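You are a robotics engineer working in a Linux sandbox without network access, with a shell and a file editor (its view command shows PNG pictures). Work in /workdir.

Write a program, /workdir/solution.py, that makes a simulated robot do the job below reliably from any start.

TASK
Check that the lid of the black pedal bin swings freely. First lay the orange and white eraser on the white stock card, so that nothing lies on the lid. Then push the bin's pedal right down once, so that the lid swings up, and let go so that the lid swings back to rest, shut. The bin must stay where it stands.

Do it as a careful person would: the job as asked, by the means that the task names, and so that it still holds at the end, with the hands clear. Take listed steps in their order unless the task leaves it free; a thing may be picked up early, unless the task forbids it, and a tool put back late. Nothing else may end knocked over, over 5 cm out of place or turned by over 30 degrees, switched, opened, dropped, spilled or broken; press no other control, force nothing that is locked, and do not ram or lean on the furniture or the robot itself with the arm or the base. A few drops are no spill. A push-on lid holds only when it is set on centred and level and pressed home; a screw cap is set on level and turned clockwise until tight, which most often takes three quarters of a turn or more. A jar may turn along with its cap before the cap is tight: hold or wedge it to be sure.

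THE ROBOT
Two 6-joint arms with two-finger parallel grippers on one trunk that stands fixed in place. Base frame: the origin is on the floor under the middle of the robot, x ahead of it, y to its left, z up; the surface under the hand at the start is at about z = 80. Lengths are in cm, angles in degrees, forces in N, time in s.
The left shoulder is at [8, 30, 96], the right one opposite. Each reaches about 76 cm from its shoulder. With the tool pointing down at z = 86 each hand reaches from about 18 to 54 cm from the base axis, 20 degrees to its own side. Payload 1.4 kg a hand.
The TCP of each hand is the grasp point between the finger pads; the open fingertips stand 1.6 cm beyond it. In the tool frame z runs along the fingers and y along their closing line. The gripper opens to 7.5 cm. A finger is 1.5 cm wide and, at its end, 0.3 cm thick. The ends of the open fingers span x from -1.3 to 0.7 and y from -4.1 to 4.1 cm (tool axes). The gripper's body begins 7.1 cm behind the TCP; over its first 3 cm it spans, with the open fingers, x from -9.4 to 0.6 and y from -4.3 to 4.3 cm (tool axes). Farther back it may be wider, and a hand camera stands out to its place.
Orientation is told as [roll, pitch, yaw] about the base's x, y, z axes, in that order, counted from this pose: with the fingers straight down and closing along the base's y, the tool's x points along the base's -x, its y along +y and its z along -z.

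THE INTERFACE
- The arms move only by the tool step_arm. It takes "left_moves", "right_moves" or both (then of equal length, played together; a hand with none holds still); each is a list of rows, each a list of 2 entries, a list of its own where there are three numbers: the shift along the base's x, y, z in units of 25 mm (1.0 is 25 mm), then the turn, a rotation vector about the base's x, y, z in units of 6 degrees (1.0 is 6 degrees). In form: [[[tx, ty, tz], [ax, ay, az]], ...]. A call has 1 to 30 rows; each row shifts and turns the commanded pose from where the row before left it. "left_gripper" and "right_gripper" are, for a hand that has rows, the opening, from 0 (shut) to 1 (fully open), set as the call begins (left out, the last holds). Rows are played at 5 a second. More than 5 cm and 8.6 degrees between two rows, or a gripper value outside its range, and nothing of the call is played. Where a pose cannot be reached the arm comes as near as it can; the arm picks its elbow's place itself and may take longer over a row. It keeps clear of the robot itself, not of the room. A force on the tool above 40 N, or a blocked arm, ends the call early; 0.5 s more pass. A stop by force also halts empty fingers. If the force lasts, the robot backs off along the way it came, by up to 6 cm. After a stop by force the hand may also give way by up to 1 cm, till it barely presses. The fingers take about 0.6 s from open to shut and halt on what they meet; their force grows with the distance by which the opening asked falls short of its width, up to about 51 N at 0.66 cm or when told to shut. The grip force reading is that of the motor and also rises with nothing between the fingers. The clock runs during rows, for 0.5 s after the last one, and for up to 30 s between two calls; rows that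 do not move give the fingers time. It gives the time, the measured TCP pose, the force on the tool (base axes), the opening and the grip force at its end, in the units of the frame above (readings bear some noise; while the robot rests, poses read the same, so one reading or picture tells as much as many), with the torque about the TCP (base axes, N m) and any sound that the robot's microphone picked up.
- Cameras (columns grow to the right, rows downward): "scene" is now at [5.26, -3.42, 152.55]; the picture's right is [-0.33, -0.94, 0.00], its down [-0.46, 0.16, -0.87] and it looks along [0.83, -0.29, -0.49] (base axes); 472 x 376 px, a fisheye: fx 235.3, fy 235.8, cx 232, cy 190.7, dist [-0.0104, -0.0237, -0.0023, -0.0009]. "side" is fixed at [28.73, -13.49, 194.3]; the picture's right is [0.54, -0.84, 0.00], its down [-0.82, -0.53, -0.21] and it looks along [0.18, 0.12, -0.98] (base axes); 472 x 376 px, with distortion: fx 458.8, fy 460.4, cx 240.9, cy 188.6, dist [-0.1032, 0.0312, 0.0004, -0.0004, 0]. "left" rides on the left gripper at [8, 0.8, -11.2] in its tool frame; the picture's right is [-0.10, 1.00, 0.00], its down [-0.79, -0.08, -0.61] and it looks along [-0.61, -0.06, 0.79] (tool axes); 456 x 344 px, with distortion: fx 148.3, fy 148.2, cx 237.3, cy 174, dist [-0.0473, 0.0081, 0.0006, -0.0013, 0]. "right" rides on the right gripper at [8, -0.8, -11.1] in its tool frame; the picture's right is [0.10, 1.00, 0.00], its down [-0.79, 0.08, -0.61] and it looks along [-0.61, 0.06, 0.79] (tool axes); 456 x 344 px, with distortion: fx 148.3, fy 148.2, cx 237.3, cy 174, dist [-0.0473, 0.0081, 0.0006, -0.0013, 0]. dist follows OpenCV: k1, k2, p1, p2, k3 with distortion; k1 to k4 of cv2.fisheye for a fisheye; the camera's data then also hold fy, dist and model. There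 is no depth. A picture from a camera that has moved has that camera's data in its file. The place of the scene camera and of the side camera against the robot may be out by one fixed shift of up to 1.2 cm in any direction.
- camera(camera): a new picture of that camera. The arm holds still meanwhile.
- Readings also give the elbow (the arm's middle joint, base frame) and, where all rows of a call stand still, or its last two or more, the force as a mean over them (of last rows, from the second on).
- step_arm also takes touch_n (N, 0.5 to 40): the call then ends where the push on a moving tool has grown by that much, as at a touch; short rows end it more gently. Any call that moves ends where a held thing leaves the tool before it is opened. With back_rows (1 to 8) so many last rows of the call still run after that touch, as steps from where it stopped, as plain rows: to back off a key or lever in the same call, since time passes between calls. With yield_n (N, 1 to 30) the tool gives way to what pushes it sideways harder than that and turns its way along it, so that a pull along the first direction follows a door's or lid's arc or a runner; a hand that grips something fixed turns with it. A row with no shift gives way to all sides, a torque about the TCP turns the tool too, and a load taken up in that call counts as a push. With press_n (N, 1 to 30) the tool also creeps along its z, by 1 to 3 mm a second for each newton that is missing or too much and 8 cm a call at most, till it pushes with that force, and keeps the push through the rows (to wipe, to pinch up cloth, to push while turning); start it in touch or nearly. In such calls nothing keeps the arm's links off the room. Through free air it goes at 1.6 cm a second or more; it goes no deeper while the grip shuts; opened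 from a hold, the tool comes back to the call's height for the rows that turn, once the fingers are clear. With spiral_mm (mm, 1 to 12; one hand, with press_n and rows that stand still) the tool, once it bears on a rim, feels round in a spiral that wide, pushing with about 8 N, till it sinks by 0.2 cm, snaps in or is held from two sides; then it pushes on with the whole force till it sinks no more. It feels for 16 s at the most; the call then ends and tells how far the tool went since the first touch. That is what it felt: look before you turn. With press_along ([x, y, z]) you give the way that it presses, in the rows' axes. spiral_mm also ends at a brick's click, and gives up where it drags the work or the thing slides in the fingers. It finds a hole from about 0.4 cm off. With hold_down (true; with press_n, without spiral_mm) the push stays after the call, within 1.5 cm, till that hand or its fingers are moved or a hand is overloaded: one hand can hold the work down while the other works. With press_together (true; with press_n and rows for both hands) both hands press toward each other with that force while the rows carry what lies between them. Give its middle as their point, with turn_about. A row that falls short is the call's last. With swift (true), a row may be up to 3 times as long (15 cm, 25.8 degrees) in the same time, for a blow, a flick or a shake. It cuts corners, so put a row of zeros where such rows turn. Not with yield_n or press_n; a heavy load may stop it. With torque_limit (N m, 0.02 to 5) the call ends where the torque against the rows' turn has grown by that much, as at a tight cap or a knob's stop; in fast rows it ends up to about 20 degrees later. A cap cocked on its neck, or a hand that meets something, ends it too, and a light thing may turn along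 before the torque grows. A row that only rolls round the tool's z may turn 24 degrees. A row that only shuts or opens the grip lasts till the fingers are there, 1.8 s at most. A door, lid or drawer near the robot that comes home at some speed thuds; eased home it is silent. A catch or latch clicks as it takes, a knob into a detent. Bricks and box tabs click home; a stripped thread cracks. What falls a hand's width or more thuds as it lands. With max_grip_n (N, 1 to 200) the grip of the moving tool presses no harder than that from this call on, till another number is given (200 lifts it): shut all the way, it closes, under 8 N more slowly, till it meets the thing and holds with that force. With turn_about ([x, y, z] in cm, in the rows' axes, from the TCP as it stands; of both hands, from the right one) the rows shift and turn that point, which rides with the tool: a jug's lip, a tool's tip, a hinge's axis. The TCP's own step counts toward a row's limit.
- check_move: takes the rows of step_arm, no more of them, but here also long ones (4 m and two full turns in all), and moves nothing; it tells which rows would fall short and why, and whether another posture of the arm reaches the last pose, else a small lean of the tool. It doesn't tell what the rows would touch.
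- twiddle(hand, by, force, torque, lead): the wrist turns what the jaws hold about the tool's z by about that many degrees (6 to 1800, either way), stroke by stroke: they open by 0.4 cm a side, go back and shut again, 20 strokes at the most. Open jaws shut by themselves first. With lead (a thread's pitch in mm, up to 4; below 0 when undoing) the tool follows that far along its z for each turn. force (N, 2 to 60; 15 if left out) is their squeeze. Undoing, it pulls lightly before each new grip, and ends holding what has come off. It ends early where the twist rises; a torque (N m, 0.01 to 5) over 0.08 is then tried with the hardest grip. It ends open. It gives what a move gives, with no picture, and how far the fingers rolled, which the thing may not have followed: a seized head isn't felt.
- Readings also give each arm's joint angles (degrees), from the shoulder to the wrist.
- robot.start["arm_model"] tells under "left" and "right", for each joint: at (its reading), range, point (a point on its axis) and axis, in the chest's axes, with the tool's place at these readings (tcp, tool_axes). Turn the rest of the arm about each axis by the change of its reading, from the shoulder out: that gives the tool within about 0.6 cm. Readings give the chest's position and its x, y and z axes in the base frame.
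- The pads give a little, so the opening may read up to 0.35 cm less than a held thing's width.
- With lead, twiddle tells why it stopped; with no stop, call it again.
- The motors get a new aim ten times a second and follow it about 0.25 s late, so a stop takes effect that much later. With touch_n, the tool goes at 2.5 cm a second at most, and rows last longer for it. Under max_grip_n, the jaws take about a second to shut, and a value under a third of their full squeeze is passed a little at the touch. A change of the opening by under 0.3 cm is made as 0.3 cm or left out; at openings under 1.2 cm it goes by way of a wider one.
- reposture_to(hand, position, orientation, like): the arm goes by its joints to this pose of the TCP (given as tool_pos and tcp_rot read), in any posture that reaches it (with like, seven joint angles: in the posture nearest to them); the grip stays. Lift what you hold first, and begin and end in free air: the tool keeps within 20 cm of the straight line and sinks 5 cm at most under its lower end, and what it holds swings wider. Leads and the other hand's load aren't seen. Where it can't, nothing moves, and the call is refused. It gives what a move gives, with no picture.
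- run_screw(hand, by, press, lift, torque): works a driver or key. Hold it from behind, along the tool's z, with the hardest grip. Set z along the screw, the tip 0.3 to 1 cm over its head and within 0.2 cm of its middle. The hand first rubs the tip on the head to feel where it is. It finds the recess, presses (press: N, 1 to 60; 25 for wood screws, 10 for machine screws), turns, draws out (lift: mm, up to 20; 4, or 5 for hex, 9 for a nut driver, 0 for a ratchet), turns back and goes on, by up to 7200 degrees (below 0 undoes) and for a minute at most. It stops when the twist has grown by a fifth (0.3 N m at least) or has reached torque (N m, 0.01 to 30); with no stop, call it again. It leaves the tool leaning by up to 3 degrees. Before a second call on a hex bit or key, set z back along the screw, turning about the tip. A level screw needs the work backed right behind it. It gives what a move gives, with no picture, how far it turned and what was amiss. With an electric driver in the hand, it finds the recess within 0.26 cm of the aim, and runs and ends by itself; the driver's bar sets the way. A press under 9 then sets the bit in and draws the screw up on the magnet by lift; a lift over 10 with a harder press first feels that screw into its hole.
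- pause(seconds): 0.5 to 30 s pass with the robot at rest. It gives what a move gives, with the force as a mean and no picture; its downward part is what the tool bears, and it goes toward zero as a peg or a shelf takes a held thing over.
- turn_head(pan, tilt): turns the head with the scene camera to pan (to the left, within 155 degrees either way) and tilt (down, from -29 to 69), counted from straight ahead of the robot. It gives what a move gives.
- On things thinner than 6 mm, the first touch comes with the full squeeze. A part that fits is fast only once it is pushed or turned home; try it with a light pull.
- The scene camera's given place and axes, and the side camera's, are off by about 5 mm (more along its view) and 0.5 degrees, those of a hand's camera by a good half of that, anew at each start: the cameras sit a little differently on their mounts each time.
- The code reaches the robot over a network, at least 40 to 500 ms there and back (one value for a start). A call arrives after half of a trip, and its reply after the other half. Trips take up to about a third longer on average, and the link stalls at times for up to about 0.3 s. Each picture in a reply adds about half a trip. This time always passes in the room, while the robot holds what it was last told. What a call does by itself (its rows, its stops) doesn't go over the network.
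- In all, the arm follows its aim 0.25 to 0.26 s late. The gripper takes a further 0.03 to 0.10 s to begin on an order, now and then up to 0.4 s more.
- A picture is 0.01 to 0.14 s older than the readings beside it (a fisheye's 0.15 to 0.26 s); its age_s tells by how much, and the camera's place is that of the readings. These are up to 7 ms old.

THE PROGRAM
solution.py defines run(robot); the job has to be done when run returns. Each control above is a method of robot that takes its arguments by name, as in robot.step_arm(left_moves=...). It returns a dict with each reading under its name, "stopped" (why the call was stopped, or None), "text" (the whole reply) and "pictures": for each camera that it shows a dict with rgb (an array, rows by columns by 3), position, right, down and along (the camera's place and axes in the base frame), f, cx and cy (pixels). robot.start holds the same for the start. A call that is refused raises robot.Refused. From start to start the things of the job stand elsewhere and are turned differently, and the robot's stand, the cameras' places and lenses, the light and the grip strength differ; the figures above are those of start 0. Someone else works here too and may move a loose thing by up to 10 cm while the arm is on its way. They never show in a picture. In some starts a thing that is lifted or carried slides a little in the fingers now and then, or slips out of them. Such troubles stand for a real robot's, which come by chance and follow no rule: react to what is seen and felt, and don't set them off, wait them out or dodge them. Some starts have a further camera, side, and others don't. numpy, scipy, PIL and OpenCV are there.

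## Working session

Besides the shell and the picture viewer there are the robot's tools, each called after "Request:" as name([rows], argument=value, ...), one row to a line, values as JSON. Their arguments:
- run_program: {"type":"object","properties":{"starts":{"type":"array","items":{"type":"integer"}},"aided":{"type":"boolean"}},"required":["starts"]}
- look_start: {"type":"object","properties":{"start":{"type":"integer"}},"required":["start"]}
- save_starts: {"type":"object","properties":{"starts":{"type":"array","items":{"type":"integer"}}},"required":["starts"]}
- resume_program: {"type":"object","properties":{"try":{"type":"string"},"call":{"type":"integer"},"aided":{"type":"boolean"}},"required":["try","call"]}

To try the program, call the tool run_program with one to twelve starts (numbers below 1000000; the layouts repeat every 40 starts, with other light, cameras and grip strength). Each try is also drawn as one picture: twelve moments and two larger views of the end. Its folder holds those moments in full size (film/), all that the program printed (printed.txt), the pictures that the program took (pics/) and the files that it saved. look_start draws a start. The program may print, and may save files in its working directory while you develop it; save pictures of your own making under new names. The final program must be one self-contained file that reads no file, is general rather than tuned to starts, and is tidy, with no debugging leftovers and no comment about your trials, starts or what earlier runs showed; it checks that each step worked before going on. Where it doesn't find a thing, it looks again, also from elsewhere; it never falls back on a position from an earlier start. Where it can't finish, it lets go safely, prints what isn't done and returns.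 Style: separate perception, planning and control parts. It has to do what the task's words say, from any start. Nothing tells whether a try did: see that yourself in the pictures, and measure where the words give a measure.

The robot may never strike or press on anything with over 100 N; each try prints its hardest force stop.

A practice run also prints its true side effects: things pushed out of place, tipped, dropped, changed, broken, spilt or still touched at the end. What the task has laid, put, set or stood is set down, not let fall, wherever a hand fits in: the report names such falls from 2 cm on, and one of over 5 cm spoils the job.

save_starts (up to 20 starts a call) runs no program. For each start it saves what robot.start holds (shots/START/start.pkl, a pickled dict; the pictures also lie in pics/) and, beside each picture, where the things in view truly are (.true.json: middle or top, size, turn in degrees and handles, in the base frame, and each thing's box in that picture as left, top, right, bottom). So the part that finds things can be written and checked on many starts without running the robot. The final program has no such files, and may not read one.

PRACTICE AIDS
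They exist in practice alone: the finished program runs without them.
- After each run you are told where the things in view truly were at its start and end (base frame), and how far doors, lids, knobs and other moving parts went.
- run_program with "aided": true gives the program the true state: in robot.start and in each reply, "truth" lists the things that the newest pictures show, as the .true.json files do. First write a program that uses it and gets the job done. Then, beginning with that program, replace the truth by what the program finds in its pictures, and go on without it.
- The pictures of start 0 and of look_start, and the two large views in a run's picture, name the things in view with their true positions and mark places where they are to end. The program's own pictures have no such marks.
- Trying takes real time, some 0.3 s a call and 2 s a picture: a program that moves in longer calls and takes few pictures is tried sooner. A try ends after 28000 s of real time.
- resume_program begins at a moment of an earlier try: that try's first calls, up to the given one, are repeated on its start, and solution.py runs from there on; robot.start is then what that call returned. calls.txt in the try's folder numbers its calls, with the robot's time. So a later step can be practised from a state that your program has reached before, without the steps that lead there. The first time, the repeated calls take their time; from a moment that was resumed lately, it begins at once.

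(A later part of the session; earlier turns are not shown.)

```bash
cd /workdir; cat > tools/summ.py <<'E'
import pickle,json,glob,os,sys
import numpy as np
ss=sorted(int(os.path.basename(d)) for d in glob.glob('shots/*'))
for s in ss:
    st=pickle.load(open(f'shots/{s}/start.pkl','rb'))
    th={}
    for f in glob.glob(f'shots/{s}/pics/*.true.json'):
        for t in json.load(open(f))['things']: th[t['name']]=t
    b=th['pedal bin'];e=th['eraser'];c=th['stock card']
    sc=st['pictures']['scene'];sd=st['pictures'].get('side')
    print(s,'bin',b['centre'][:2],b['yaw'],b['size'][0],'er',np.round(np.array(e['centre'])-[*b['centre'][:2],0],1),e['yaw'],'card',c['centre'],c['yaw'],'R',st['right_tool_pos'][0],'sc',sc['model'][:4],sc['rgb'].shape[:2],sc['f'],'side',None if sd is None else (sd['position'].round(),sd['f']),st['pictures']['left']['f'])
E
python3 tools/summ.py
cat > tools/mont.py <<'E'
import pickle,sys,cv2,numpy as np
cam=sys.argv[1]; ss=[int(x) for x in sys.argv[3:]]
ims=[]
for s in ss:
    st=pickle.load(open(f'shots/{s}/start.pkl','rb'))
    p=st['pictures'].get(cam)
    im=np.zeros((376,472,3),np.uint8)
    if p is not None:
        r=p['rgb']; im=cv2.resize(r,(472,376)) if r.shape[:2]!=(376,472) else r.copy()
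    cv2.putText(im,str(s),(5,20),0,0.7,(255,255,0),2)
    ims.append(im)
while len(ims)%4: ims.append(np.zeros_like(ims[0]))
M=np.vstack([np.hstack(ims[i:i+4]) for i in range(0,len(ims),4)])
cv2.imwrite(sys.argv[2],M[:,:,::-1])
E
python3 tools/mont.py scene view/m_scene.png 0 1 2 3 4 5 6 7 8 9 10 11; python3 tools/mont.py side view/m_side.png 0 1 2 3 4 5 6 7 8 9 10 11
```

```text
0 bin [60.0, -10.0] -90.0 22.0 er [ -2.    1.4 119.4] 155.0 card [57.1, 16.0, 80.0] -111.0 R 39.86 sc fish (376, 472) 235.3 side (array([ 29., -13., 194.]), 458.8) 148.3
1 bin [55.0, -10.0] -90.0 22.0 er [  0.2  -2.3 119.4] 71.0 card [36.8, 18.3, 80.0] -140.0 R 39.32 sc fish (376, 472) 235.3 side (array([ 13., -10., 230.]), 458.8) 148.3
2 bin [50.0, -15.0] -90.0 22.0 er [  1.7  -2.8 119.4] 1.0 card [32.7, 2.3, 80.0] -180.0 R 30.29 sc fish (376, 472) 235.3 side (array([ 40., -32., 191.]), 458.8) 148.3
3 bin [60.0, -5.0] -90.0 22.0 er [  1.3  -2.9 119.4] 156.0 card [49.5, 20.6, 80.0] -105.0 R 39.58 sc fish (376, 472) 235.3 side (array([ 20.,  -6., 195.]), 405.9) 148.3
4 bin [55.0, -10.0] -90.0 22.0 er [ -0.3  -2.1 119.4] -77.0 card [57.4, 18.9, 80.0] -9.0 R 39.69 sc fish (376, 472) 235.3 side (array([ 13.,   8., 194.]), 405.5) 148.3
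5 bin [55.0, -10.0] -90.0 22.0 er [ -0.3   2.6 119.4] 127.0 card [53.2, 17.5, 80.0] 36.0 R 39.72 sc fish (376, 472) 235.3 side (array([ 14.,  11., 192.]), 415.0) 148.3
6 bin [55.0, -10.0] -90.0 22.0 er [ -2.   -1.5 119.4] 176.0 card [36.3, 8.3, 80.0] 92.0 R 39.49 sc fish (376, 472) 235.3 side (array([  2.,  -2., 189.]), 390.1) 148.3
7 bin [55.0, -15.0] -90.0 22.0 er [  2.8   1.6 119.4] 99.0 card [44.4, 4.0, 80.0] -26.0 R 30.85 sc fish (376, 472) 235.3 side (array([ 16., -15., 192.]), 389.9) 148.3
8 bin [60.0, -10.0] -90.0 22.0 er [ -0.2   0.7 119.5] -159.0 card [60.2, 10.7, 80.0] 124.0 R 39.75 sc fish (376, 472) 235.3 side (array([ 40.,  23., 192.]), 458.8) 148.3
9 bin [60.0, -10.0] -90.0 22.0 er [  1.7  -0.2 119.5] 178.0 card [66.5, 15.3, 80.0] -88.0 R 39.79 sc fish (376, 472) 235.3 side (array([ 16.,  -4., 193.]), 382.5) 148.3
10 bin [50.0, -10.0] -90.0 22.0 er [-1.000e-01 -1.100e+00  1.195e+02] -36.0 card [32.6, 18.5, 80.0] -160.0 R 39.81 sc fish (376, 472) 235.3 side (array([ 55.,  20., 190.]), 458.8) 148.3
11 bin [50.0, -10.0] -90.0 22.0 er [  2.8  -1.2 119.4] -113.0 card [53.0, 15.1, 80.0] -13.0 R 39.58 sc fish (376, 472) 235.3 side (array([  1.,   6., 227.]), 458.8) 148.3
12 bin [60.0, -10.0] -90.0 22.0 er [  1.6  -0.6 119.5] 150.0 card [57.4, 9.2, 80.0] -102.0 R 39.65 sc fish (376, 472) 235.3 side (array([ 26.,  17., 191.]), 340.6) 148.3
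13 bin [60.0, -15.0] -90.0 22.0 er [  3.9  -1.2 119.3] 89.0 card [52.3, 9.7, 80.0] -130.0 R 39.9 sc fish (376, 472) 235.3 side (array([ 36., -16., 195.]), 424.6) 148.3
14 bin [60.0, -10.0] -90.0 22.0 er [  1.4  -0.2 119.5] 14.0 card [62.2, 10.9, 80.0] 66.0 R 39.61 sc fish (376, 472) 235.3 side (array([ 14.,   2., 190.]), 371.2) 148.3
15 bin [55.0, -10.0] -90.0 22.0 er [ -0.5  -2.6 119.4] 118.0 card [47.6, 23.5, 80.0] -89.0 R 39.82 sc fish (376, 472) 235.3 side (array([  4.,   2., 194.]), 407.3) 148.3
16 bin [60.0, -10.0] -90.0 22.0 er [  1.1  -1.6 119.4] -88.0 card [57.2, 15.8, 80.0] 47.0 R 39.79 sc fish (376, 472) 235.3 side (array([ 27.,  -4., 194.]), 412.7) 148.3
17 bin [60.0, -5.0] -90.0 22.0 er [  0.8   2.  119.4] 42.0 card [51.1, 15.7, 80.0] 52.0 R 39.83 sc fish (376, 472) 235.3 side (array([ 33.,  29., 190.]), 415.8) 148.3
18 bin [60.0, -15.0] -90.0 22.0 er [ 1.500e+00 -1.000e-01  1.195e+02] 47.0 card [58.7, 12.0, 80.0] 2.0 R 39.74 sc fish (376, 472) 235.3 side (array([ 17., -11., 191.]), 383.6) 148.3
19 bin [55.0, -5.0] -90.0 22.0 er [  1.    3.9 119.3] 6.0 card [36.3, 23.1, 80.0] 126.0 R 39.68 sc fish (376, 472) 235.3 side (array([ 29.,  11., 199.]), 410.8) 148.3
20 bin [55.0, -5.0] -90.0 22.0 er [ -3.4  -0.6 119.3] 109.0 card [48.9, 16.0, 80.0] -23.0 R 39.76 sc fish (376, 472) 235.3 side (array([ 20.,   6., 193.]), 433.9) 148.3
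21 bin [60.0, -10.0] -90.0 22.0 er [ -2.2  -1.4 119.4] 153.0 card [59.1, 11.8, 80.0] -61.0 R 39.61 sc fish (376, 472) 235.3 side (array([ 65.,  25., 188.]), 398.4) 148.3
22 bin [60.0, -5.0] -90.0 22.0 er [  0.5   2.7 119.4] -17.0 card [48.9, 18.4, 80.0] -138.0 R 39.71 sc fish (376, 472) 235.3 side (array([ 18.,  -8., 193.]), 392.2) 148.3
23 bin [55.0, -10.0] -90.0 22.0 er [ -0.9   0.3 119.5] -20.0 card [44.2, 24.9, 80.0] 53.0 R 39.87 sc fish (376, 472) 235.3 side (array([ 19., -14., 198.]), 458.8) 148.3
24 bin [50.0, -5.0] -90.0 22.0 er [ -1.    2.6 119.4] 92.0 card [38.0, 14.5, 80.0] -147.0 R 39.76 sc fish (376, 472) 235.3 side (array([ 17., -30., 188.]), 458.8) 148.3
25 bin [50.0, -10.0] -90.0 22.0 er [  2.   -2.3 119.4] 164.0 card [50.3, 12.9, 80.0] 107.0 R 39.63 sc fish (376, 472) 235.3 side (array([ 23.,  14., 194.]), 377.0) 148.3
26 bin [55.0, -5.0] -90.0 22.0 er [  1.3   0.9 119.5] 13.0 card [58.1, 22.2, 80.0] 104.0 R 39.68 sc fish (376, 472) 235.3 side (array([ 27., -13., 199.]), 458.8) 148.3
27 bin [55.0, -15.0] -90.0 22.0 er [-1.000e-01  2.600e+00  1.194e+02] 122.0 card [38.7, 7.5, 80.0] 66.0 R 30.51 sc fish (376, 472) 235.3 side (array([ -1., -14., 223.]), 458.8) 148.3
28 bin [55.0, -10.0] -90.0 22.0 er [  1.9   2.9 119.3] 173.0 card [42.8, 14.9, 80.0] 77.0 R 39.61 sc fish (376, 472) 235.3 side (array([ 30.,  -2., 194.]), 383.3) 148.3
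29 bin [55.0, -10.0] -90.0 22.0 er [ -0.7   0.9 119.5] -130.0 card [48.8, 10.8, 80.0] -87.0 R 39.55 sc fish (376, 472) 235.3 side (array([ 33.,  -4., 194.]), 415.3) 148.3
```

View /workdir/view/m_scene.png

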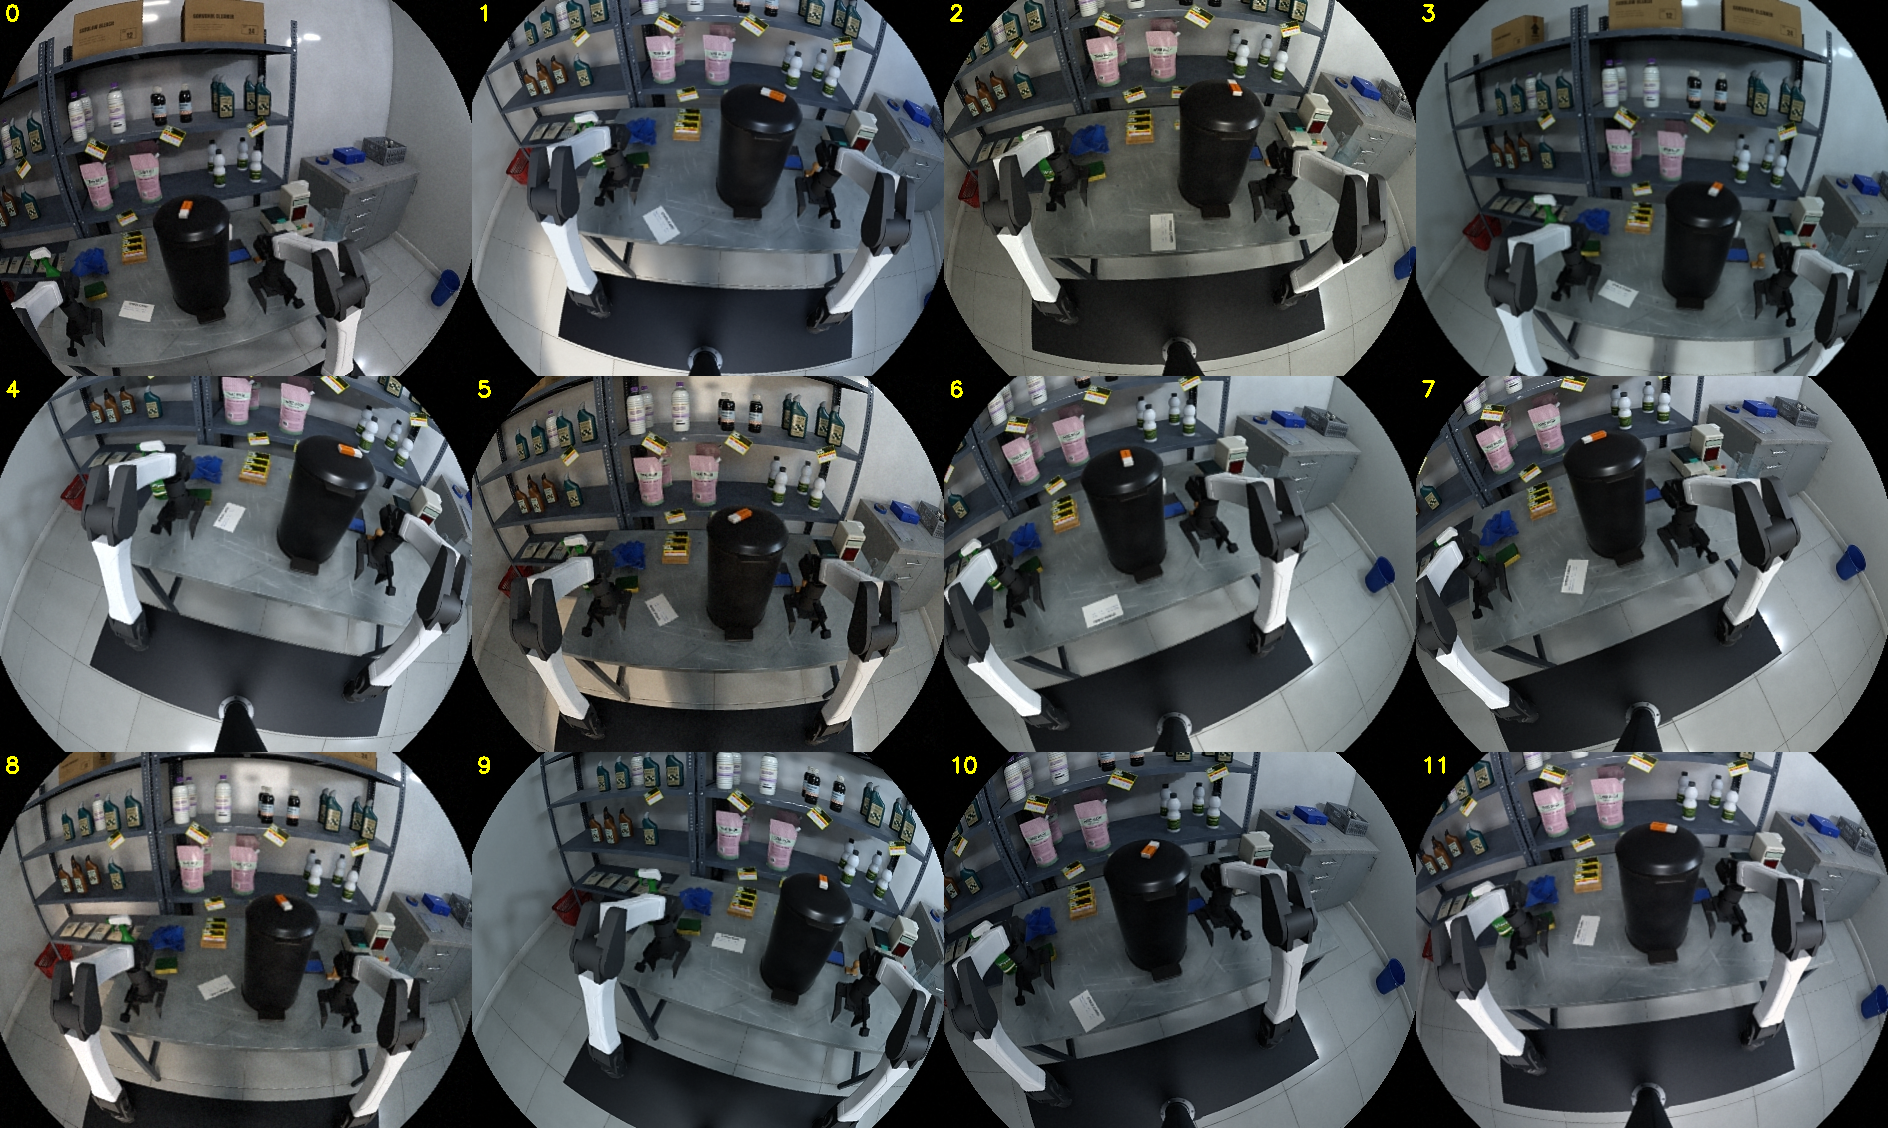

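View /workdir/view/m_side.png

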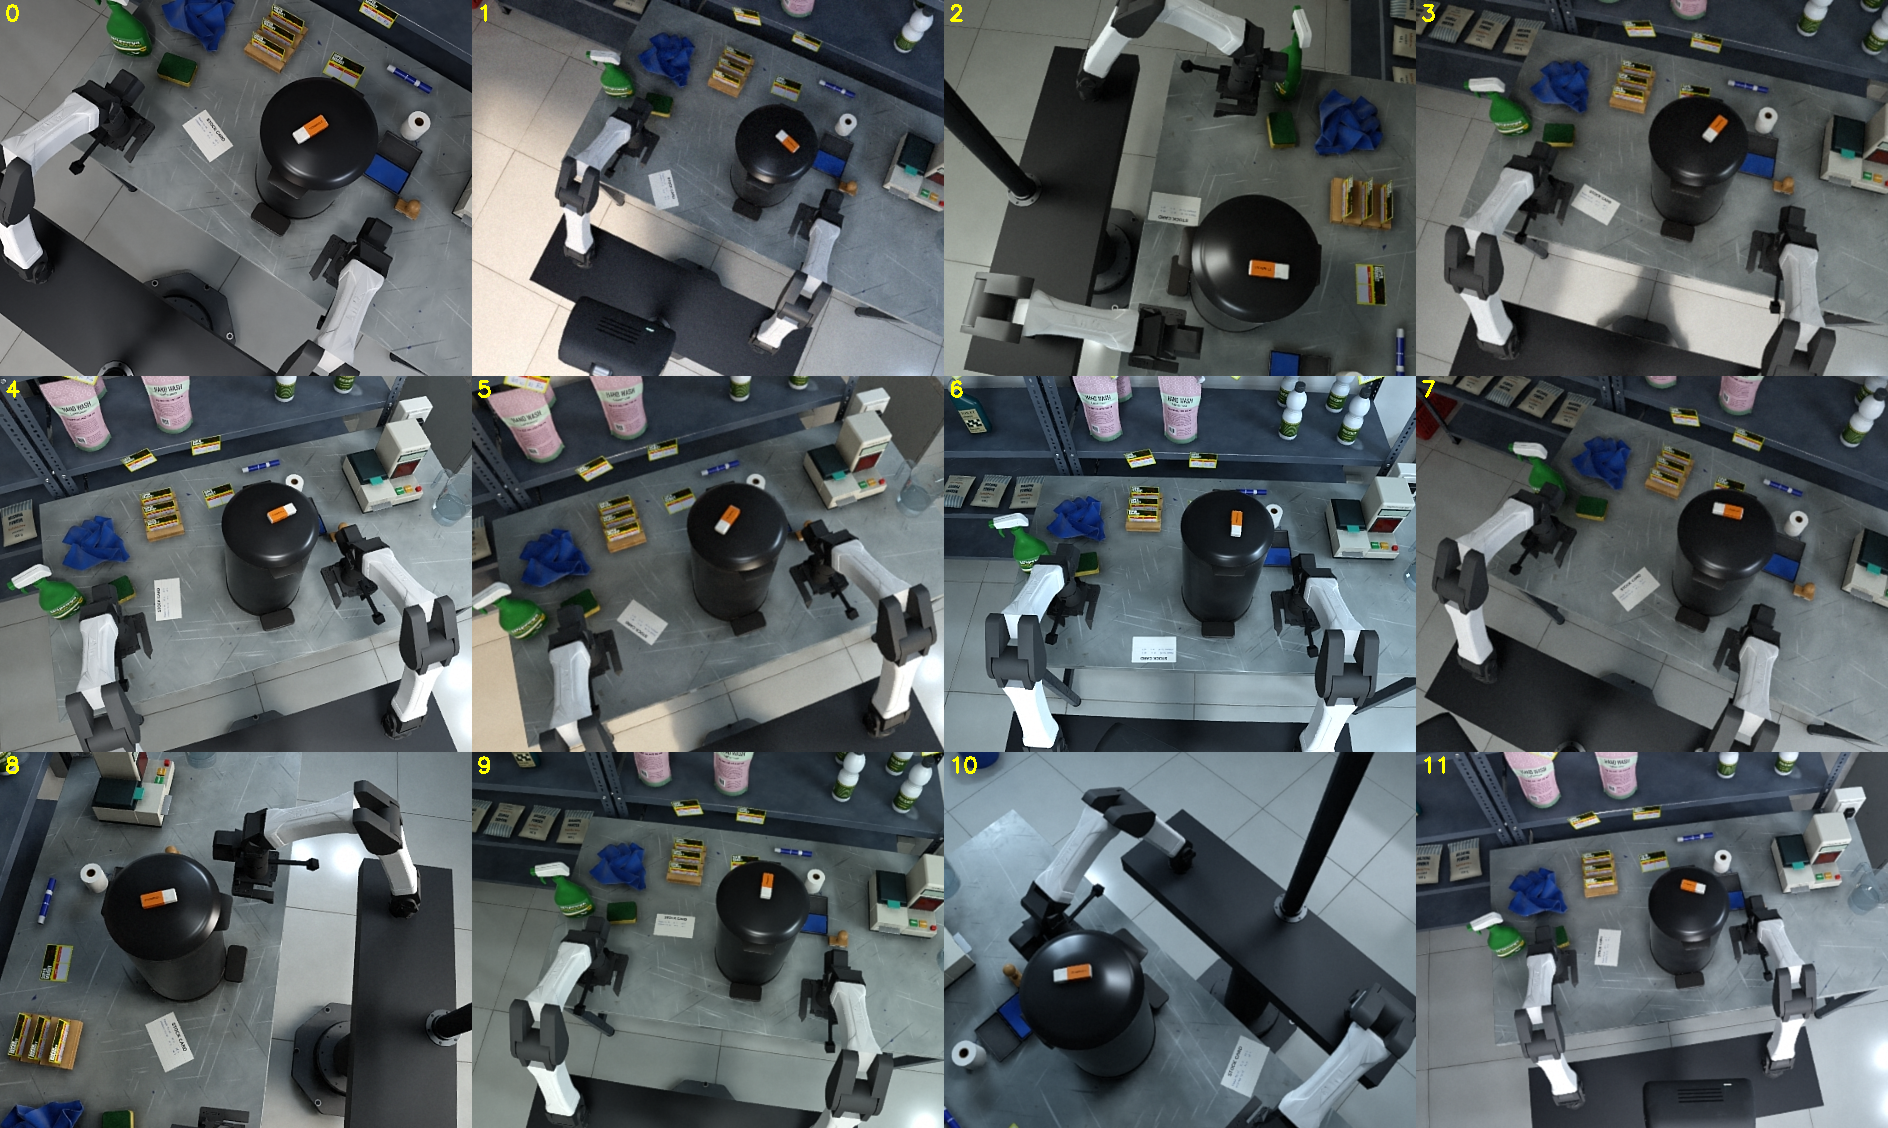

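```bash
cd /workdir; mkdir -p dev; cat > dev/base.py <<'E'
import numpy as np, cv2, pickle, time
from scipy.spatial.transform import Rotation as Rot
from scipy.optimize import least_squares
DOWN=np.diag([-1.,1.,-1.])
def rot_of(rpy): return Rot.from_euler('xyz',rpy,degrees=True).as_matrix()@DOWN
def rpy_of(R): return Rot.from_matrix(R@DOWN.T).as_euler('xyz',degrees=True)
def aim(head,lean,roll=0):
    return Rot.from_euler('z',head,degrees=True).as_matrix()@Rot.from_euler('y',-lean,degrees=True).as_matrix()@DOWN@Rot.from_euler('z',roll,degrees=True).as_matrix()
def rodr(a,t):
    K=np.array([[0,-a[2],a[1]],[a[2],0,-a[0]],[-a[1],a[0],0]])
    return np.eye(3)+np.sin(t)*K+(1-np.cos(t))*K@K
class Kin:
    def __init__(s,start,side):
        m=start['arm_model'][side]; k=[0,1,3,4,5,6]
        s.at=np.array(m['at'])[k]; s.rng=np.array(m['range'])[k]
        s.pt=np.array(m['point'])[k]+np.array(start['chest position']); s.ax=np.array(m['axis'])[k]
        s.ax/=np.linalg.norm(s.ax,axis=1)[:,None]
        s.tcp=np.array(m['tcp'])+np.array(start['chest position']); s.R0=Rot.from_matrix(np.array(m['tool_axes']).T).as_matrix()
    def fk(s,q,full=False):
        R=np.eye(3);t=np.zeros(3);P=[];A=[]
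        for i in range(6):
            P.append(R@s.pt[i]+t);A.append(R@s.ax[i])
            Ri=rodr(s.ax[i],np.radians(q[i]-s.at[i]))
            t=t+R@(s.pt[i]-Ri@s.pt[i]);R=R@Ri
        if full: return R@s.tcp+t,R@s.R0,np.array(P),np.array(A)
        return R@s.tcp+t,R@s.R0
    def ik(s,p,R,q0=None,n=60):
        q=np.array(s.at if q0 is None else q0,float)
        for i in range(n):
            pp,RR,P,A=s.fk(q,True)
            e=np.r_[p-pp,20*Rot.from_matrix(R@RR.T).as_rotvec()]
            if np.linalg.norm(e)<0.01: break
            J=np.vstack([np.cross(A,pp-P).T,20*A.T])
            d=np.degrees(J.T@np.linalg.solve(J@J.T+0.5*np.eye(6),e))
            d*=min(1,20/np.abs(d).max())
            q=np.clip(q+d,s.rng[:,0],s.rng[:,1]); q[2]=max(q[2],14)
        return q,np.linalg.norm(e)
class Hand:
    def __init__(s,robot,side):
        s.robot=robot;s.side=side;s.last=robot.start
        s.p,s.R=s.pose(); s.kin=Kin(robot.start,side)
    def pose(s,r=None):
        r=r or s.last
        return np.array(r[s.side+'_tool_pos']),rot_of(r[s.side+'_tcp_rot'])
    def rows(s,p,R,step=3.0,turn=6.0):
        d=np.array(p)-s.p; w=Rot.from_matrix(R@s.R.T).as_rotvec(degrees=True)
        n=max(1,int(np.ceil(max(np.linalg.norm(d)/step,np.linalg.norm(w)/turn))))
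        return [[list(d/n/2.5),list(w/n/6)]]*n
    def go(s,p,R=None,step=3.0,turn=6.0,grip=None,rest=0,**kw):
        R=s.R if R is None else R
        rows=s.rows(p,R,step,turn)+[[[0,0,0],[0,0,0]]]*rest
        s.p,s.R=np.array(p,float),R
        for i in range(0,len(rows),30):
            a={s.side+'_moves':rows[i:i+30],**kw}
            if grip is not None:a[s.side+'_gripper']=grip
            s.last=s.robot.step_arm(**a)
            if s.last['stopped']:
                print('STOP',s.last['stopped']); s.p,s.R=s.pose(); break
        return s.last
    def show(s,tag=''):
        p,R=s.pose();r=s.last
        print(tag,'t',r['time'],'cmd',s.p.round(2),'pos',p,'drot',Rot.from_matrix(R@s.R.T).as_rotvec(degrees=True).round(1),'F',r[s.side+'_force'],'q',r[s.side+'_joint angles'],'gap',r[s.side+'_finger_gap'],r[s.side+'_finger_force'])
E
cat > tools/reach.py <<'E'
import sys; sys.path.insert(0,'dev')
from base import *
st=pickle.load(open('shots/0/start.pkl','rb'))
print(rot_of(st['right_tcp_rot']).T.round(4), st['arm_model']['right']['tool_axes'])
k=Kin(st,'right')
for lean in range(40,95,5):
    out=[]
    for dh in (0,15,30,45,60):
        best=None;q=None
        for r in np.arange(30,75,0.5):
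            p=np.array([6+r,-30,119.8]); q1,e=k.ik(p,aim(dh,lean),q if q is not None else [0,0,80,40,90,0])
            if e<0.05: best=r;q=q1
        out.append(best)
    print(lean,out, 'cam',(aim(0,lean)@[8,0,-11.1]).round(1))
E
python3 tools/reach.py
```

```text
[[-0.9999 -0.0105 -0.007 ]
 [-0.0104  0.9999 -0.0052]
 [ 0.007  -0.0052 -1.    ]] [[-0.9999, -0.0098, -0.0075], [-0.0098, 0.9999, -0.0057], [0.0075, -0.0056, -1.0]]
40 [np.float64(37.5), np.float64(35.5), None, None, None] cam [-13.3   0.    3.4]
45 [np.float64(43.0), np.float64(42.0), np.float64(38.0), None, None] cam [-13.5   0.    2.2]
50 [np.float64(46.5), np.float64(45.5), np.float64(43.0), None, None] cam [-13.6   0.    1. ]
55 [np.float64(50.0), np.float64(49.5), np.float64(46.5), np.float64(41.0), None] cam [-13.7   0.   -0.2]
60 [np.float64(53.5), np.float64(52.5), np.float64(50.0), np.float64(45.5), None] cam [-13.6   0.   -1.4]
65 [np.float64(56.5), np.float64(56.0), np.float64(53.5), np.float64(48.5), None] cam [-13.4   0.   -2.6]
70 [np.float64(59.5), np.float64(59.0), np.float64(56.5), np.float64(52.0), None] cam [-13.2   0.   -3.7]
75 [np.float64(62.5), np.float64(61.5), np.float64(59.5), np.float64(55.0), np.float64(46.5)] cam [-12.8   0.   -4.9]
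80 [np.float64(65.0), np.float64(64.0), np.float64(62.0), np.float64(58.0), np.float64(50.5)] cam [-12.3   0.   -6. ]
85 [np.float64(67.0), np.float64(66.5), np.float64(64.0), np.float64(60.5), np.float64(55.0)] cam [-11.8   0.   -7. ]
90 [np.float64(69.0), np.float64(68.5), np.float64(66.0), np.float64(63.0), np.float64(59.0)] cam [-11.1   0.   -8. ]
```

```bash
cd /workdir; cat > dev/e1.py <<'E'
def run(robot):
    print([k for k in robot.start.keys()])
    h=Hand(robot,'right')
    r=robot.turn_head(pan=-10,tilt=40)
    print(r['text']); print(r.keys(), list(r.get('pictures',{})))
    r=h.go([32,-30,110],aim(0,30)); h.show('a'); print(r['text']); print(list(r['pictures']))
    h.go([32,-12,130],aim(30,70)); h.show('b')
    robot.camera(camera='scene')
    h.go([28,2,135],aim(90,90)); h.show('c')
    robot.camera(camera='scene')
    h.go([28,2,135],aim(90,90,-45)); h.show('d')
    robot.camera(camera='scene')
    h.go([28,2,135],aim(90,90,45)); h.show('e')
    robot.camera(camera='scene')
    h.go([28,2,135],aim(90,90,45),grip=0,rest=4); h.show('f')
    robot.camera(camera='scene')
    h.go([28,2,135],aim(90,90,-45)); h.show('g')
    r=robot.camera(camera='scene'); print(r['text'],r.keys())
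    r=robot.camera(camera='right')
    print(robot.check_move(right_moves=[[[20,0,0],[0,0,0]]]))
    h.go([32,-12,130],aim(30,70),grip=1); h.show('b')
    h.go([45,-30,110],aim(0,85)); h.show('h')
    h.go([45,-30,95],aim(0,85)); h.show('i')
    for z in np.arange(94,82,-1.0):
        r=h.go([45,-30,z],aim(0,85),rest=2); h.show('z')
        if r['stopped']: break
    print(r['text'])
    robot.camera(camera='scene')
E
cat dev/base.py dev/e1.py > solution.py
```

```text
(no output)
```

Request:
run_program(starts=[3], aided=true)

```text
start 3: the program ran to its end; ended at 41 s after 32 calls; force stops 0; side effects: none; picture: runs/003_start3/film.png
truly, at the start (base frame, cm): eraser middle [61.3, -7.9, 119.4], turned 156.0 degrees; stock card middle [49.5, 20.6, 80.0], turned -105.0 degrees; pedal middle [46.5, -5.0, 83.9], turned to -0.0 degrees (shut 0.0, open 6.0); rubber stamp middle [68.0, -33.0, 83.9], turned -90.0 degrees; sponge middle [68.0, 38.0, 81.6]; pedal bin middle [60.0, -5.0, 97.2], turned -90.0 degrees; spray bottle middle [67.5, 53.0, 93.5], turned -70.0 degrees; ink pad middle [77.0, -24.0, 80.8], turned -90.0 degrees; spray bottle trigger middle [66.2, 56.4, 102.5], turned to -0.0 degrees (shut 0.0, open 20.0); pedal bin lid middle [59.9, -5.0, 116.3], turned to -0.0 degrees (shut 0.0, open 94.0)
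truly, at the end (base frame, cm): eraser middle [61.3, -7.9, 119.4], turned 156.0 degrees; stock card middle [49.5, 20.6, 80.0], turned -105.0 degrees; pedal middle [46.5, -5.0, 83.9], turned to -0.0 degrees (shut 0.0, open 6.0); rubber stamp middle [68.0, -33.0, 83.9], turned -90.0 degrees; pedal bin middle [60.0, -5.0, 97.2], turned -90.0 degrees; sponge middle [68.0, 38.0, 81.6]; ink pad middle [77.0, -24.0, 80.8], turned -90.0 degrees; spray bottle middle [67.5, 53.0, 93.5], turned -70.0 degrees; spray bottle trigger middle [66.2, 56.4, 102.5], turned to -0.0 degrees (shut 0.0, open 20.0); pedal bin lid middle [59.9, -5.0, 116.3], turned to -0.0 degrees (shut 0.0, open 94.0); print key middle [76.2, -56.6, 85.2], slid to -0.0 (shut 0.0, open 0.3); clear key middle [76.2, -59.8, 85.2], slid to -0.0 (shut 0.0, open 0.3); label roll middle [88.0, -24.0, 83.1], turned -90.0 degrees
truly, parts that move: pedal turns from 0 (shut) to 6 (open) degrees: -0 at the start, -0 to -0 on the way, -0 at the end; spray bottle trigger turns from 0 (shut) to 20 (open) degrees: -0 at the start, -0 to -0 on the way, -0 at the end; pedal bin lid turns from 0 (shut) to 94 (open) degrees: -0 at the start, -0 to -0 on the way, -0 at the end; print key slides from 0 (shut) to 3 (open) mm: -0 at the start, -0 to -0 on the way, -0 at the end; clear key slides from 0 (shut) to 3 (open) mm: -0 at the start, -0 to -0 on the way, -0 at the end
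162.6, -73.2, 89.7, -0.3] gap 7.5 0.1
z t 33.0 cmd [ 45. -30.  92.] pos [ 45.03 -29.99  92.09] drot [-0.2 -0.   0.2] F [0.0, -0.6, 1.8] q [-0.1, 9.4, 0.0, 163.0, -77.4, 89.7, -0.3] gap 7.5 0.0
z t 34.2 cmd [ 45. -30.  91.] pos [ 45.07 -30.    91.03] drot [-0.2 -0.   0.2] F [-0.5, -0.9, 2.1] q [-0.1, 13.6, 0.0, 163.3, -81.9, 89.7, -0.3] gap 7.5 0.1
z t 35.4 cmd [ 45. -30.  90.] pos [ 45.12 -30.02  90.01] drot [-0.2 -0.   0.2] F [0.4, -0.3, 4.4] q [-0.1, 18.0, 0.0, 163.4, -86.4, 89.7, -0.3] gap 7.5 0.0
z t 36.2 cmd [ 45. -30.  89.] pos [ 45.05 -30.04  89.34] drot [-0.2  0.7  0.2] F [0.8, -0.2, 4.8] q [-0.2, 19.7, 0.0, 163.4, -87.5, 89.6, -0.3] gap 7.5 0.1
z t 37.0 cmd [ 45. -30.  88.] pos [ 44.98 -30.07  89.  ] drot [-0.2  1.3  0.2] F [-0.1, 1.2, -0.3] q [-0.2, 20.0, 0.0, 163.4, -87.2, 89.6, -0.3] gap 7.5 0.1
z t 37.8 cmd [ 45. -30.  87.] pos [ 44.94 -30.09  88.69] drot [-0.2  1.6  0.2] F [-1.0, 0.4, 3.6] q [-0.3, 20.7, 0.0, 163.4, -87.4, 89.6, -0.3] gap 7.5 0.0
z t 38.6 cmd [ 45. -30.  86.] pos [ 45.07 -30.05  88.78] drot [-0.2  1.4  0.2] F [-0.7, -0.3, 4.3] q [-0.2, 20.7, 0.0, 163.1, -87.4, 89.6, -0.3] gap 7.5 0.0
z t 39.4 cmd [ 45. -30.  85.] pos [ 45.08 -30.09  88.47] drot [-0.2  1.9  0.2] F [-1.1, -0.3, 2.9] q [-0.3, 21.3, 0.0, 163.0, -87.3, 89.6, -0.3] gap 7.5 0.0
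z t 40.2 cmd [ 45. -30.  84.] pos [ 45.13 -30.04  88.34] drot [-0.2  2.1  0.2] F [-2.7, 0.6, 4.3] q [-0.2, 21.6, 0.0, 162.8, -87.3, 89.6, -0.3] gap 7.5 0.1
z t 41.0 cmd [ 45. -30.  83.] pos [ 45.14 -30.05  87.91] drot [-0.2  2.7  0.2] F [-1.5, 0.0, 1.9] q [-0.2, 22.4, 0.0, 162.6, -87.3, 89.6, -0.2] gap 7.5 0.1
time: 41.0
left_tool_pos: [39.85, 30.23, 88.54]
left_tcp_rot: [0.3, -0.4, 0.0]
left_force: [0.1, 0.6, -0.1]
left_moment: [0.0, 0.02, 0.01]
left_finger_gap: 7.5
left_finger_force: 0.1
left_joint angles: [-0.2, 26.7, 0.0, 93.2, 59.8, 90.3, -0.2]
left_elbow: [19.89, 30.1, 119.59]
right_tool_pos: [45.14, -30.05, 87.91]
right_tcp_rot: [-1.5, -82.3, 1.7]
right_force: [-1.5, 0.0, 1.9]
right_moment: [0.01, 0.05, 0.02]
right_finger_gap: 7.5
right_finger_force: 0.1
right_joint angles: [-0.2, 22.4, 0.0, 162.6, -87.3, 89.6, -0.2]
right_elbow: [17.99, -29.99, 120.4]
right hand out of reach, approached as far as the arm can: row 1 (row 1: joint 4 at its end (1 is at the shoulder); short by 0.8 cm and 0.0 degrees)
right joints allow a turn about the tool's z of: [20.0, -20.0]
chest position: [0.0, -0.0, 96.0]
chest axes: [[1.0, 0.0, 0.0], [0.0, 1.0, 0.0], [0.0, 0.0, 1.0]]
head pan, tilt: [-9.9, 39.9]
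```

```bash
cd /workdir; ls runs/003_start3 runs/003_start3/*/ | head -90; head -c 5500 runs/003_start3/printed.txt; head -c 600 runs/003_start3/calls.txt
```

```text
runs/003_start3:
calls.txt
film
film.png
pics
printed.txt
solution.py

runs/003_start3/film/:
00_0s.png
01_6s.png
02_6s.png
03_9s.png
04_11s.png
05_15s.png
06_21s.png
07_28s.png
08_33s.png
09_39s.png
10_41s.png
11_41s.png

runs/003_start3/pics/:
000_left.json
000_left.png
000_right.json
000_right.png
000_scene.json
000_scene.png
000_side.json
000_side.png
005_scene.json
005_scene.png
007_scene.json
007_scene.png
009_scene.json
009_scene.png
011_scene.json
011_scene.png
013_scene.json
013_scene.png
015_scene.json
015_scene.png
016_right.json
016_right.png
036_scene.json
036_scene.png
['stopped', 'text', 'time', 'left_tool_pos', 'left_tcp_rot', 'left_force', 'left_moment', 'left_finger_gap', 'left_finger_force', 'left_joint angles', 'left_elbow', 'right_tool_pos', 'right_tcp_rot', 'right_force', 'right_moment', 'right_finger_gap', 'right_finger_force', 'right_joint angles', 'right_elbow', 'chest position', 'chest axes', 'head pan, tilt', 'truth', 'pictures', 'arm_model']
time: 1.3
left_tool_pos: [39.85, 30.24, 88.54]
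left_tcp_rot: [0.3, -0.4, 0.0]
left_force: [-0.9, 0.6, 1.3]
left_moment: [0.02, -0.01, 0.01]
left_finger_gap: 7.5
left_finger_force: 0.1
left_joint angles: [-0.2, 26.7, 0.0, 93.2, 59.8, 90.3, -0.2]
left_elbow: [19.89, 30.1, 119.59]
right_tool_pos: [39.58, -29.94, 88.47]
right_tcp_rot: [-0.3, 0.2, 0.5]
right_force: [-0.3, 0.2, 0.9]
right_moment: [0.03, -0.01, 0.02]
right_finger_gap: 7.5
right_finger_force: 0.2
right_joint angles: [0.2, 26.7, 0.0, 93.4, 60.1, 90.3, -0.2]
right_elbow: [19.9, -29.89, 119.59]
chest position: [0.0, -0.0, 96.0]
chest axes: [[1.0, 0.0, 0.0], [0.0, 1.0, 0.0], [0.0, 0.0, 1.0]]
head pan, tilt: [-9.9, 39.9]
dict_keys(['stopped', 'text', 'time', 'left_tool_pos', 'left_tcp_rot', 'left_force', 'left_moment', 'left_finger_gap', 'left_finger_force', 'left_joint angles', 'left_elbow', 'right_tool_pos', 'right_tcp_rot', 'right_force', 'right_moment', 'right_finger_gap', 'right_finger_force', 'right_joint angles', 'right_elbow', 'chest position', 'chest axes', 'head pan, tilt', 'truth', 'pictures']) []
a t 3.5 cmd [ 32. -30. 110.] pos [ 32.16 -29.98 109.69] drot [-0.2  0.3  0.2] F [1.6, -0.4, 1.6] q [0.2, -14.3, 0.0, 91.8, 72.9, 90.2, -0.1] gap 7.5 0.1
time: 3.5
left_tool_pos: [39.85, 30.24, 88.54]
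left_tcp_rot: [0.3, -0.4, 0.0]
left_force: [0.3, 0.0, 0.3]
left_moment: [0.0, 0.02, -0.05]
left_finger_gap: 7.5
left_finger_force: 0.1
left_joint angles: [-0.2, 26.7, 0.0, 93.2, 59.8, 90.3, -0.2]
left_elbow: [19.89, 30.1, 119.59]
right_tool_pos: [32.16, -29.98, 109.69]
right_tcp_rot: [-0.2, -29.7, 0.3]
right_force: [1.6, -0.4, 1.6]
right_moment: [0.0, 0.01, 0.05]
right_finger_gap: 7.5
right_finger_force: 0.1
right_joint angles: [0.2, -14.3, 0.0, 91.8, 72.9, 90.2, -0.1]
right_elbow: [1.48, -30.01, 121.6]
right joints allow a turn about the tool's z of: [120.0, -120.0]
chest position: [0.0, -0.0, 96.0]
chest axes: [[1.0, 0.0, 0.0], [0.0, 1.0, 0.0], [0.0, 0.0, 1.0]]
head pan, tilt: [-9.9, 39.9]
[]
b t 5.9 cmd [ 32. -12. 130.] pos [ 31.92 -12.12 129.55] drot [-0.4  0.6  0.2] F [-0.6, -2.4, -4.9] q [38.1, -13.3, 0.0, 62.7, 61.4, 97.4, 2.8] gap 7.5 0.1
c t 8.9 cmd [ 28.   2. 135.] pos [ 27.97   1.7  134.96] drot [-0.3 -0.1 -0.2] F [-3.9, -2.9, -6.9] q [34.6, -2.9, 0.0, 63.9, 29.5, 34.8, -0.5] gap 7.5 0.0
d t 11.3 cmd [ 28.   2. 135.] pos [ 28.25   2.   134.83] drot [-0.3  0.1  0.1] F [1.0, 0.5, 0.1] q [38.7, -9.4, 0.0, 73.6, 26.3, 38.6, -45.3] gap 7.5 0.0
e t 15.2 cmd [ 28.   2. 135.] pos [ 27.87   1.93 135.06] drot [ 0.1 -0.4 -0.2] F [-0.6, 0.1, 2.7] q [31.5, 0.2, 0.0, 65.0, 24.4, 31.7, 44.9] gap 7.5 0.0
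f t 17.4 cmd [ 28.   2. 135.] pos [ 27.8    1.94 135.  ] drot [ 0.1 -0.   0.1] F [0.5, 0.7, 1.1] q [31.5, 0.2, 0.0, 65.3, 24.2, 31.3, 45.2] gap 0.0 41.9
g t 21.3 cmd [ 28.   2. 135.] pos [ 28.15   1.97 134.77] drot [-0.2  0.6  0. ] F [2.7, 1.9, 4.2] q [38.8, -9.6, 0.0, 74.1, 25.9, 38.8, -44.7] gap 0.0 42.1
taken dict_keys(['stopped', 'text', 'taken', 'truth', 'pictures'])
{'stopped': None, 'text': 'right hand would fall short: row 1 (row 1: the arm is stretched; short by 32.5 cm and 0.0 degrees; no clear posture reaches the last pose from here)', 'right hand would fall short': 'row 1 (row 1: the arm is stretched; short by 32.5 cm and 0.0 degrees; no clear posture reaches the last pose from here)', 'truth': [{'name': 'eraser', 'centre': [61.3, -7.9, 119.4], 'size': [6.2, 2.2, 1.2], 'yaw': 156.0, 'tilt': 4, 'foot_top_z': [118.6, 120.2]}, {'name': 'stock card', 'centre': [49.5, 20.6, 80.0], 'size': [12.7, 7.6, 0.1], 'yaw': -105.0, 'tilt': 0, 'foot_top_z': [80.0, 80.1]}, {'name': 'pedal', 'centre': [46.5, -5.0, 83.9], 'handles': [[46.2, -5.0, 84.4]], 'moves': 'turns', 'axis': [0.0, -1.0, 0.0], 'pivot': [68.0, -5.0, 83.6], 'now': -0.0, 'shut_open': [0.0, 6.0]}, {'name': 'sponge', 'centre': [68.0, 38.0, 81.6], 'corners': [[71.9, 34.2, 80.3], [70.0, 43.0, 80.3], [64.1, 41.8, 80.3], [66.0, 33.0, 82.9]], 'top_z': 83.2}, {'name': 'spray bottle', 'centre': [67.5, 53.0, 93.5], 'size': [11.1, 5.8, 27.0], 'yaw': -70.0, 'tilt': 0, 'foot_top_z': [80.0, 107.0]}, {'name': 'pedal bin lid', 'centre': [59.9, -5.0, 116.3], 'handles': [[47.8, -5.0, 115.1]], 'moves': 'turns', 'axis': [0.0, 1.0, 0.0], 'pivot': [71.0, -5.0, 114.9], 'now': -0.0, 'shut_open': [0.0, 94.0]}, {'name': 'spray bottle trigger', 'centre': [66.2, 56.4, 102.5], 'handles': [[66.0, 57.1, 102.0]], 'moves': 'turns', 'axis': [-0.94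, -0.34, 0.0], 'pivot': [66.4, 56.1, 104.8], 'now': -0.0, 'shut_open': [0.0, 20.0]}, {'name': 'pedal bin', 'centre': [60.0, -5.0, 97.2], 'size': [22.0, 22.0, 34.5], 'yaw': -90.0, 'tilt': 0, 'foot_top_z': [80.0, 114.5]}], 'pictures': {}}
b t 25.1 cmd [ 32. -12. 130.] pos [ 31.88 -11.96 129.93] drot [ 0.1 -0.3  0.6] F [-0.1, 2.2, 1.0] q [38.4, -13.6, 0.0, 62.9, 60.5, 97.3, 2.6] gap 7.5 0.1
h t 27.8 cmd [ 45. -30. 110.] pos [ 44.82 -30.32 110.16] drot [-0.2 -0.   0.1] F [0.1, 1.4, 2.5] q [-0.9, -26.5, 0.0, 137.0, -15.5, 89.1, -0.3] gap 7.5 0.1
i t 29.4 cmd [ 45. -30.  95.] pos [ 45.08 -30.19  95.24] drot [-0.2 -0.2  0.1] F [1.1, 0.4, 4.3] q [-0.5, -1.7, 0.0, 160.9, -64.5, 89.3, -0.3] gap 7.5 0.0
1 1.3 s turn_head
2 3.5 s step_arm
3 5.9 s step_arm
4 6.0 s camera
5 8.9 s step_arm
6 9.0 s camera
7 11.3 s step_arm
8 11.4 s camera
9 15.2 s step_arm
10 15.3 s camera
11 17.4 s step_arm
12 17.5 s camera
13 21.3 s step_arm
14 21.4 s camera
15 21.6 s camera
16 21.7 s check_move
17 25.1 s step_arm
18 27.8 s step_arm
19 29.4 s step_arm
20 30.6 s step_arm
21 31.8 s step_arm
22 33.0 s step_arm
23 34.2 s step_arm
24 35.4 s step_arm
25 36.2 s step_arm
26 37.0 s step_arm
27 37.8 s step_arm
28 38.6 s step_arm
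29 39.4 s step_arm
30 40.2 s step_arm
31 41.0 s step_arm
32 41.1 s camera
```

View /workdir/runs/003_start3/film.png

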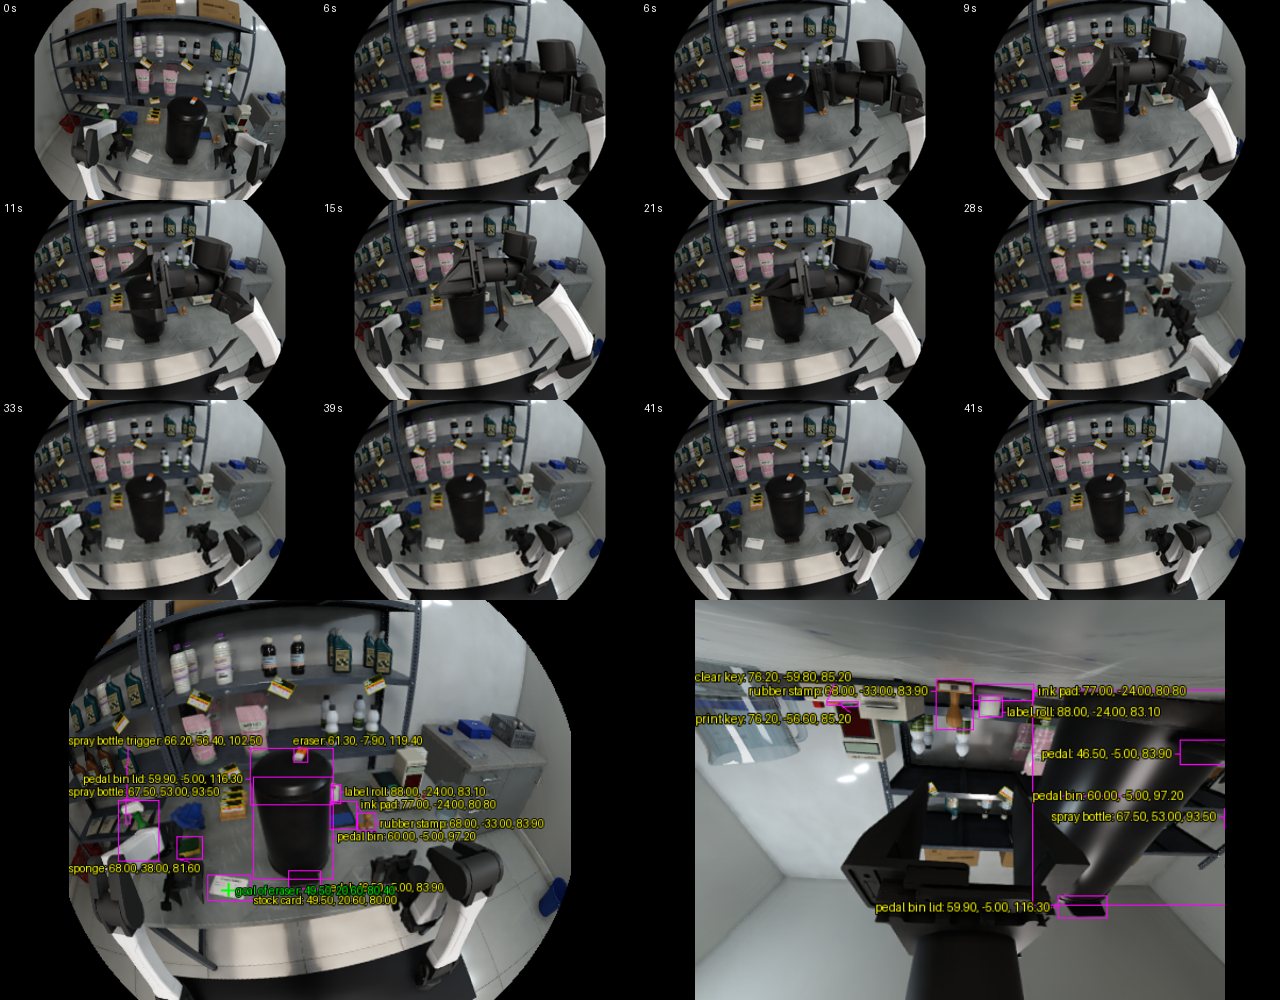

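```bash
cd /workdir; cat > tools/grid.py <<'E'
import sys,cv2,numpy as np
# usage: grid.py out ncols scale gamma [crop x0,y0,x1,y1|-] files...
out,nc,sc,g,crop=sys.argv[1],int(sys.argv[2]),float(sys.argv[3]),float(sys.argv[4]),sys.argv[5]
ims=[]
for f in sys.argv[6:]:
    im=cv2.imread(f)
    if crop!='-':
        x0,y0,x1,y1=map(int,crop.split(',')); im=im[y0:y1,x0:x1]
    im=(255*(im/255.)**g).astype(np.uint8)
    im=cv2.resize(im,None,fx=sc,fy=sc,interpolation=cv2.INTER_CUBIC)
    cv2.putText(im,'/'.join(f.split('/')[-3::2])[-28:],(3,12),0,0.4,(0,255,255),1)
    ims.append(im)
H=max(i.shape[0] for i in ims);W=max(i.shape[1] for i in ims)
ims=[cv2.copyMakeBorder(i,0,H-i.shape[0],0,W-i.shape[1],0) for i in ims]
while len(ims)%nc: ims.append(np.zeros_like(ims[0]))
cv2.imwrite(out,np.vstack([np.hstack(ims[i:i+nc]) for i in range(0,len(ims),nc)]))
E
P=runs/003_start3/pics; python3 tools/grid.py view/g.png 3 2 0.55 170,30,460,290 $P/005_scene.png $P/007_scene.png $P/009_scene.png $P/011_scene.png $P/013_scene.png $P/015_scene.png; python3 -c "
import cv2; print(cv2.imread('runs/003_start3/film/03_9s.png').shape)"
```

```text
(400, 640, 3)
```

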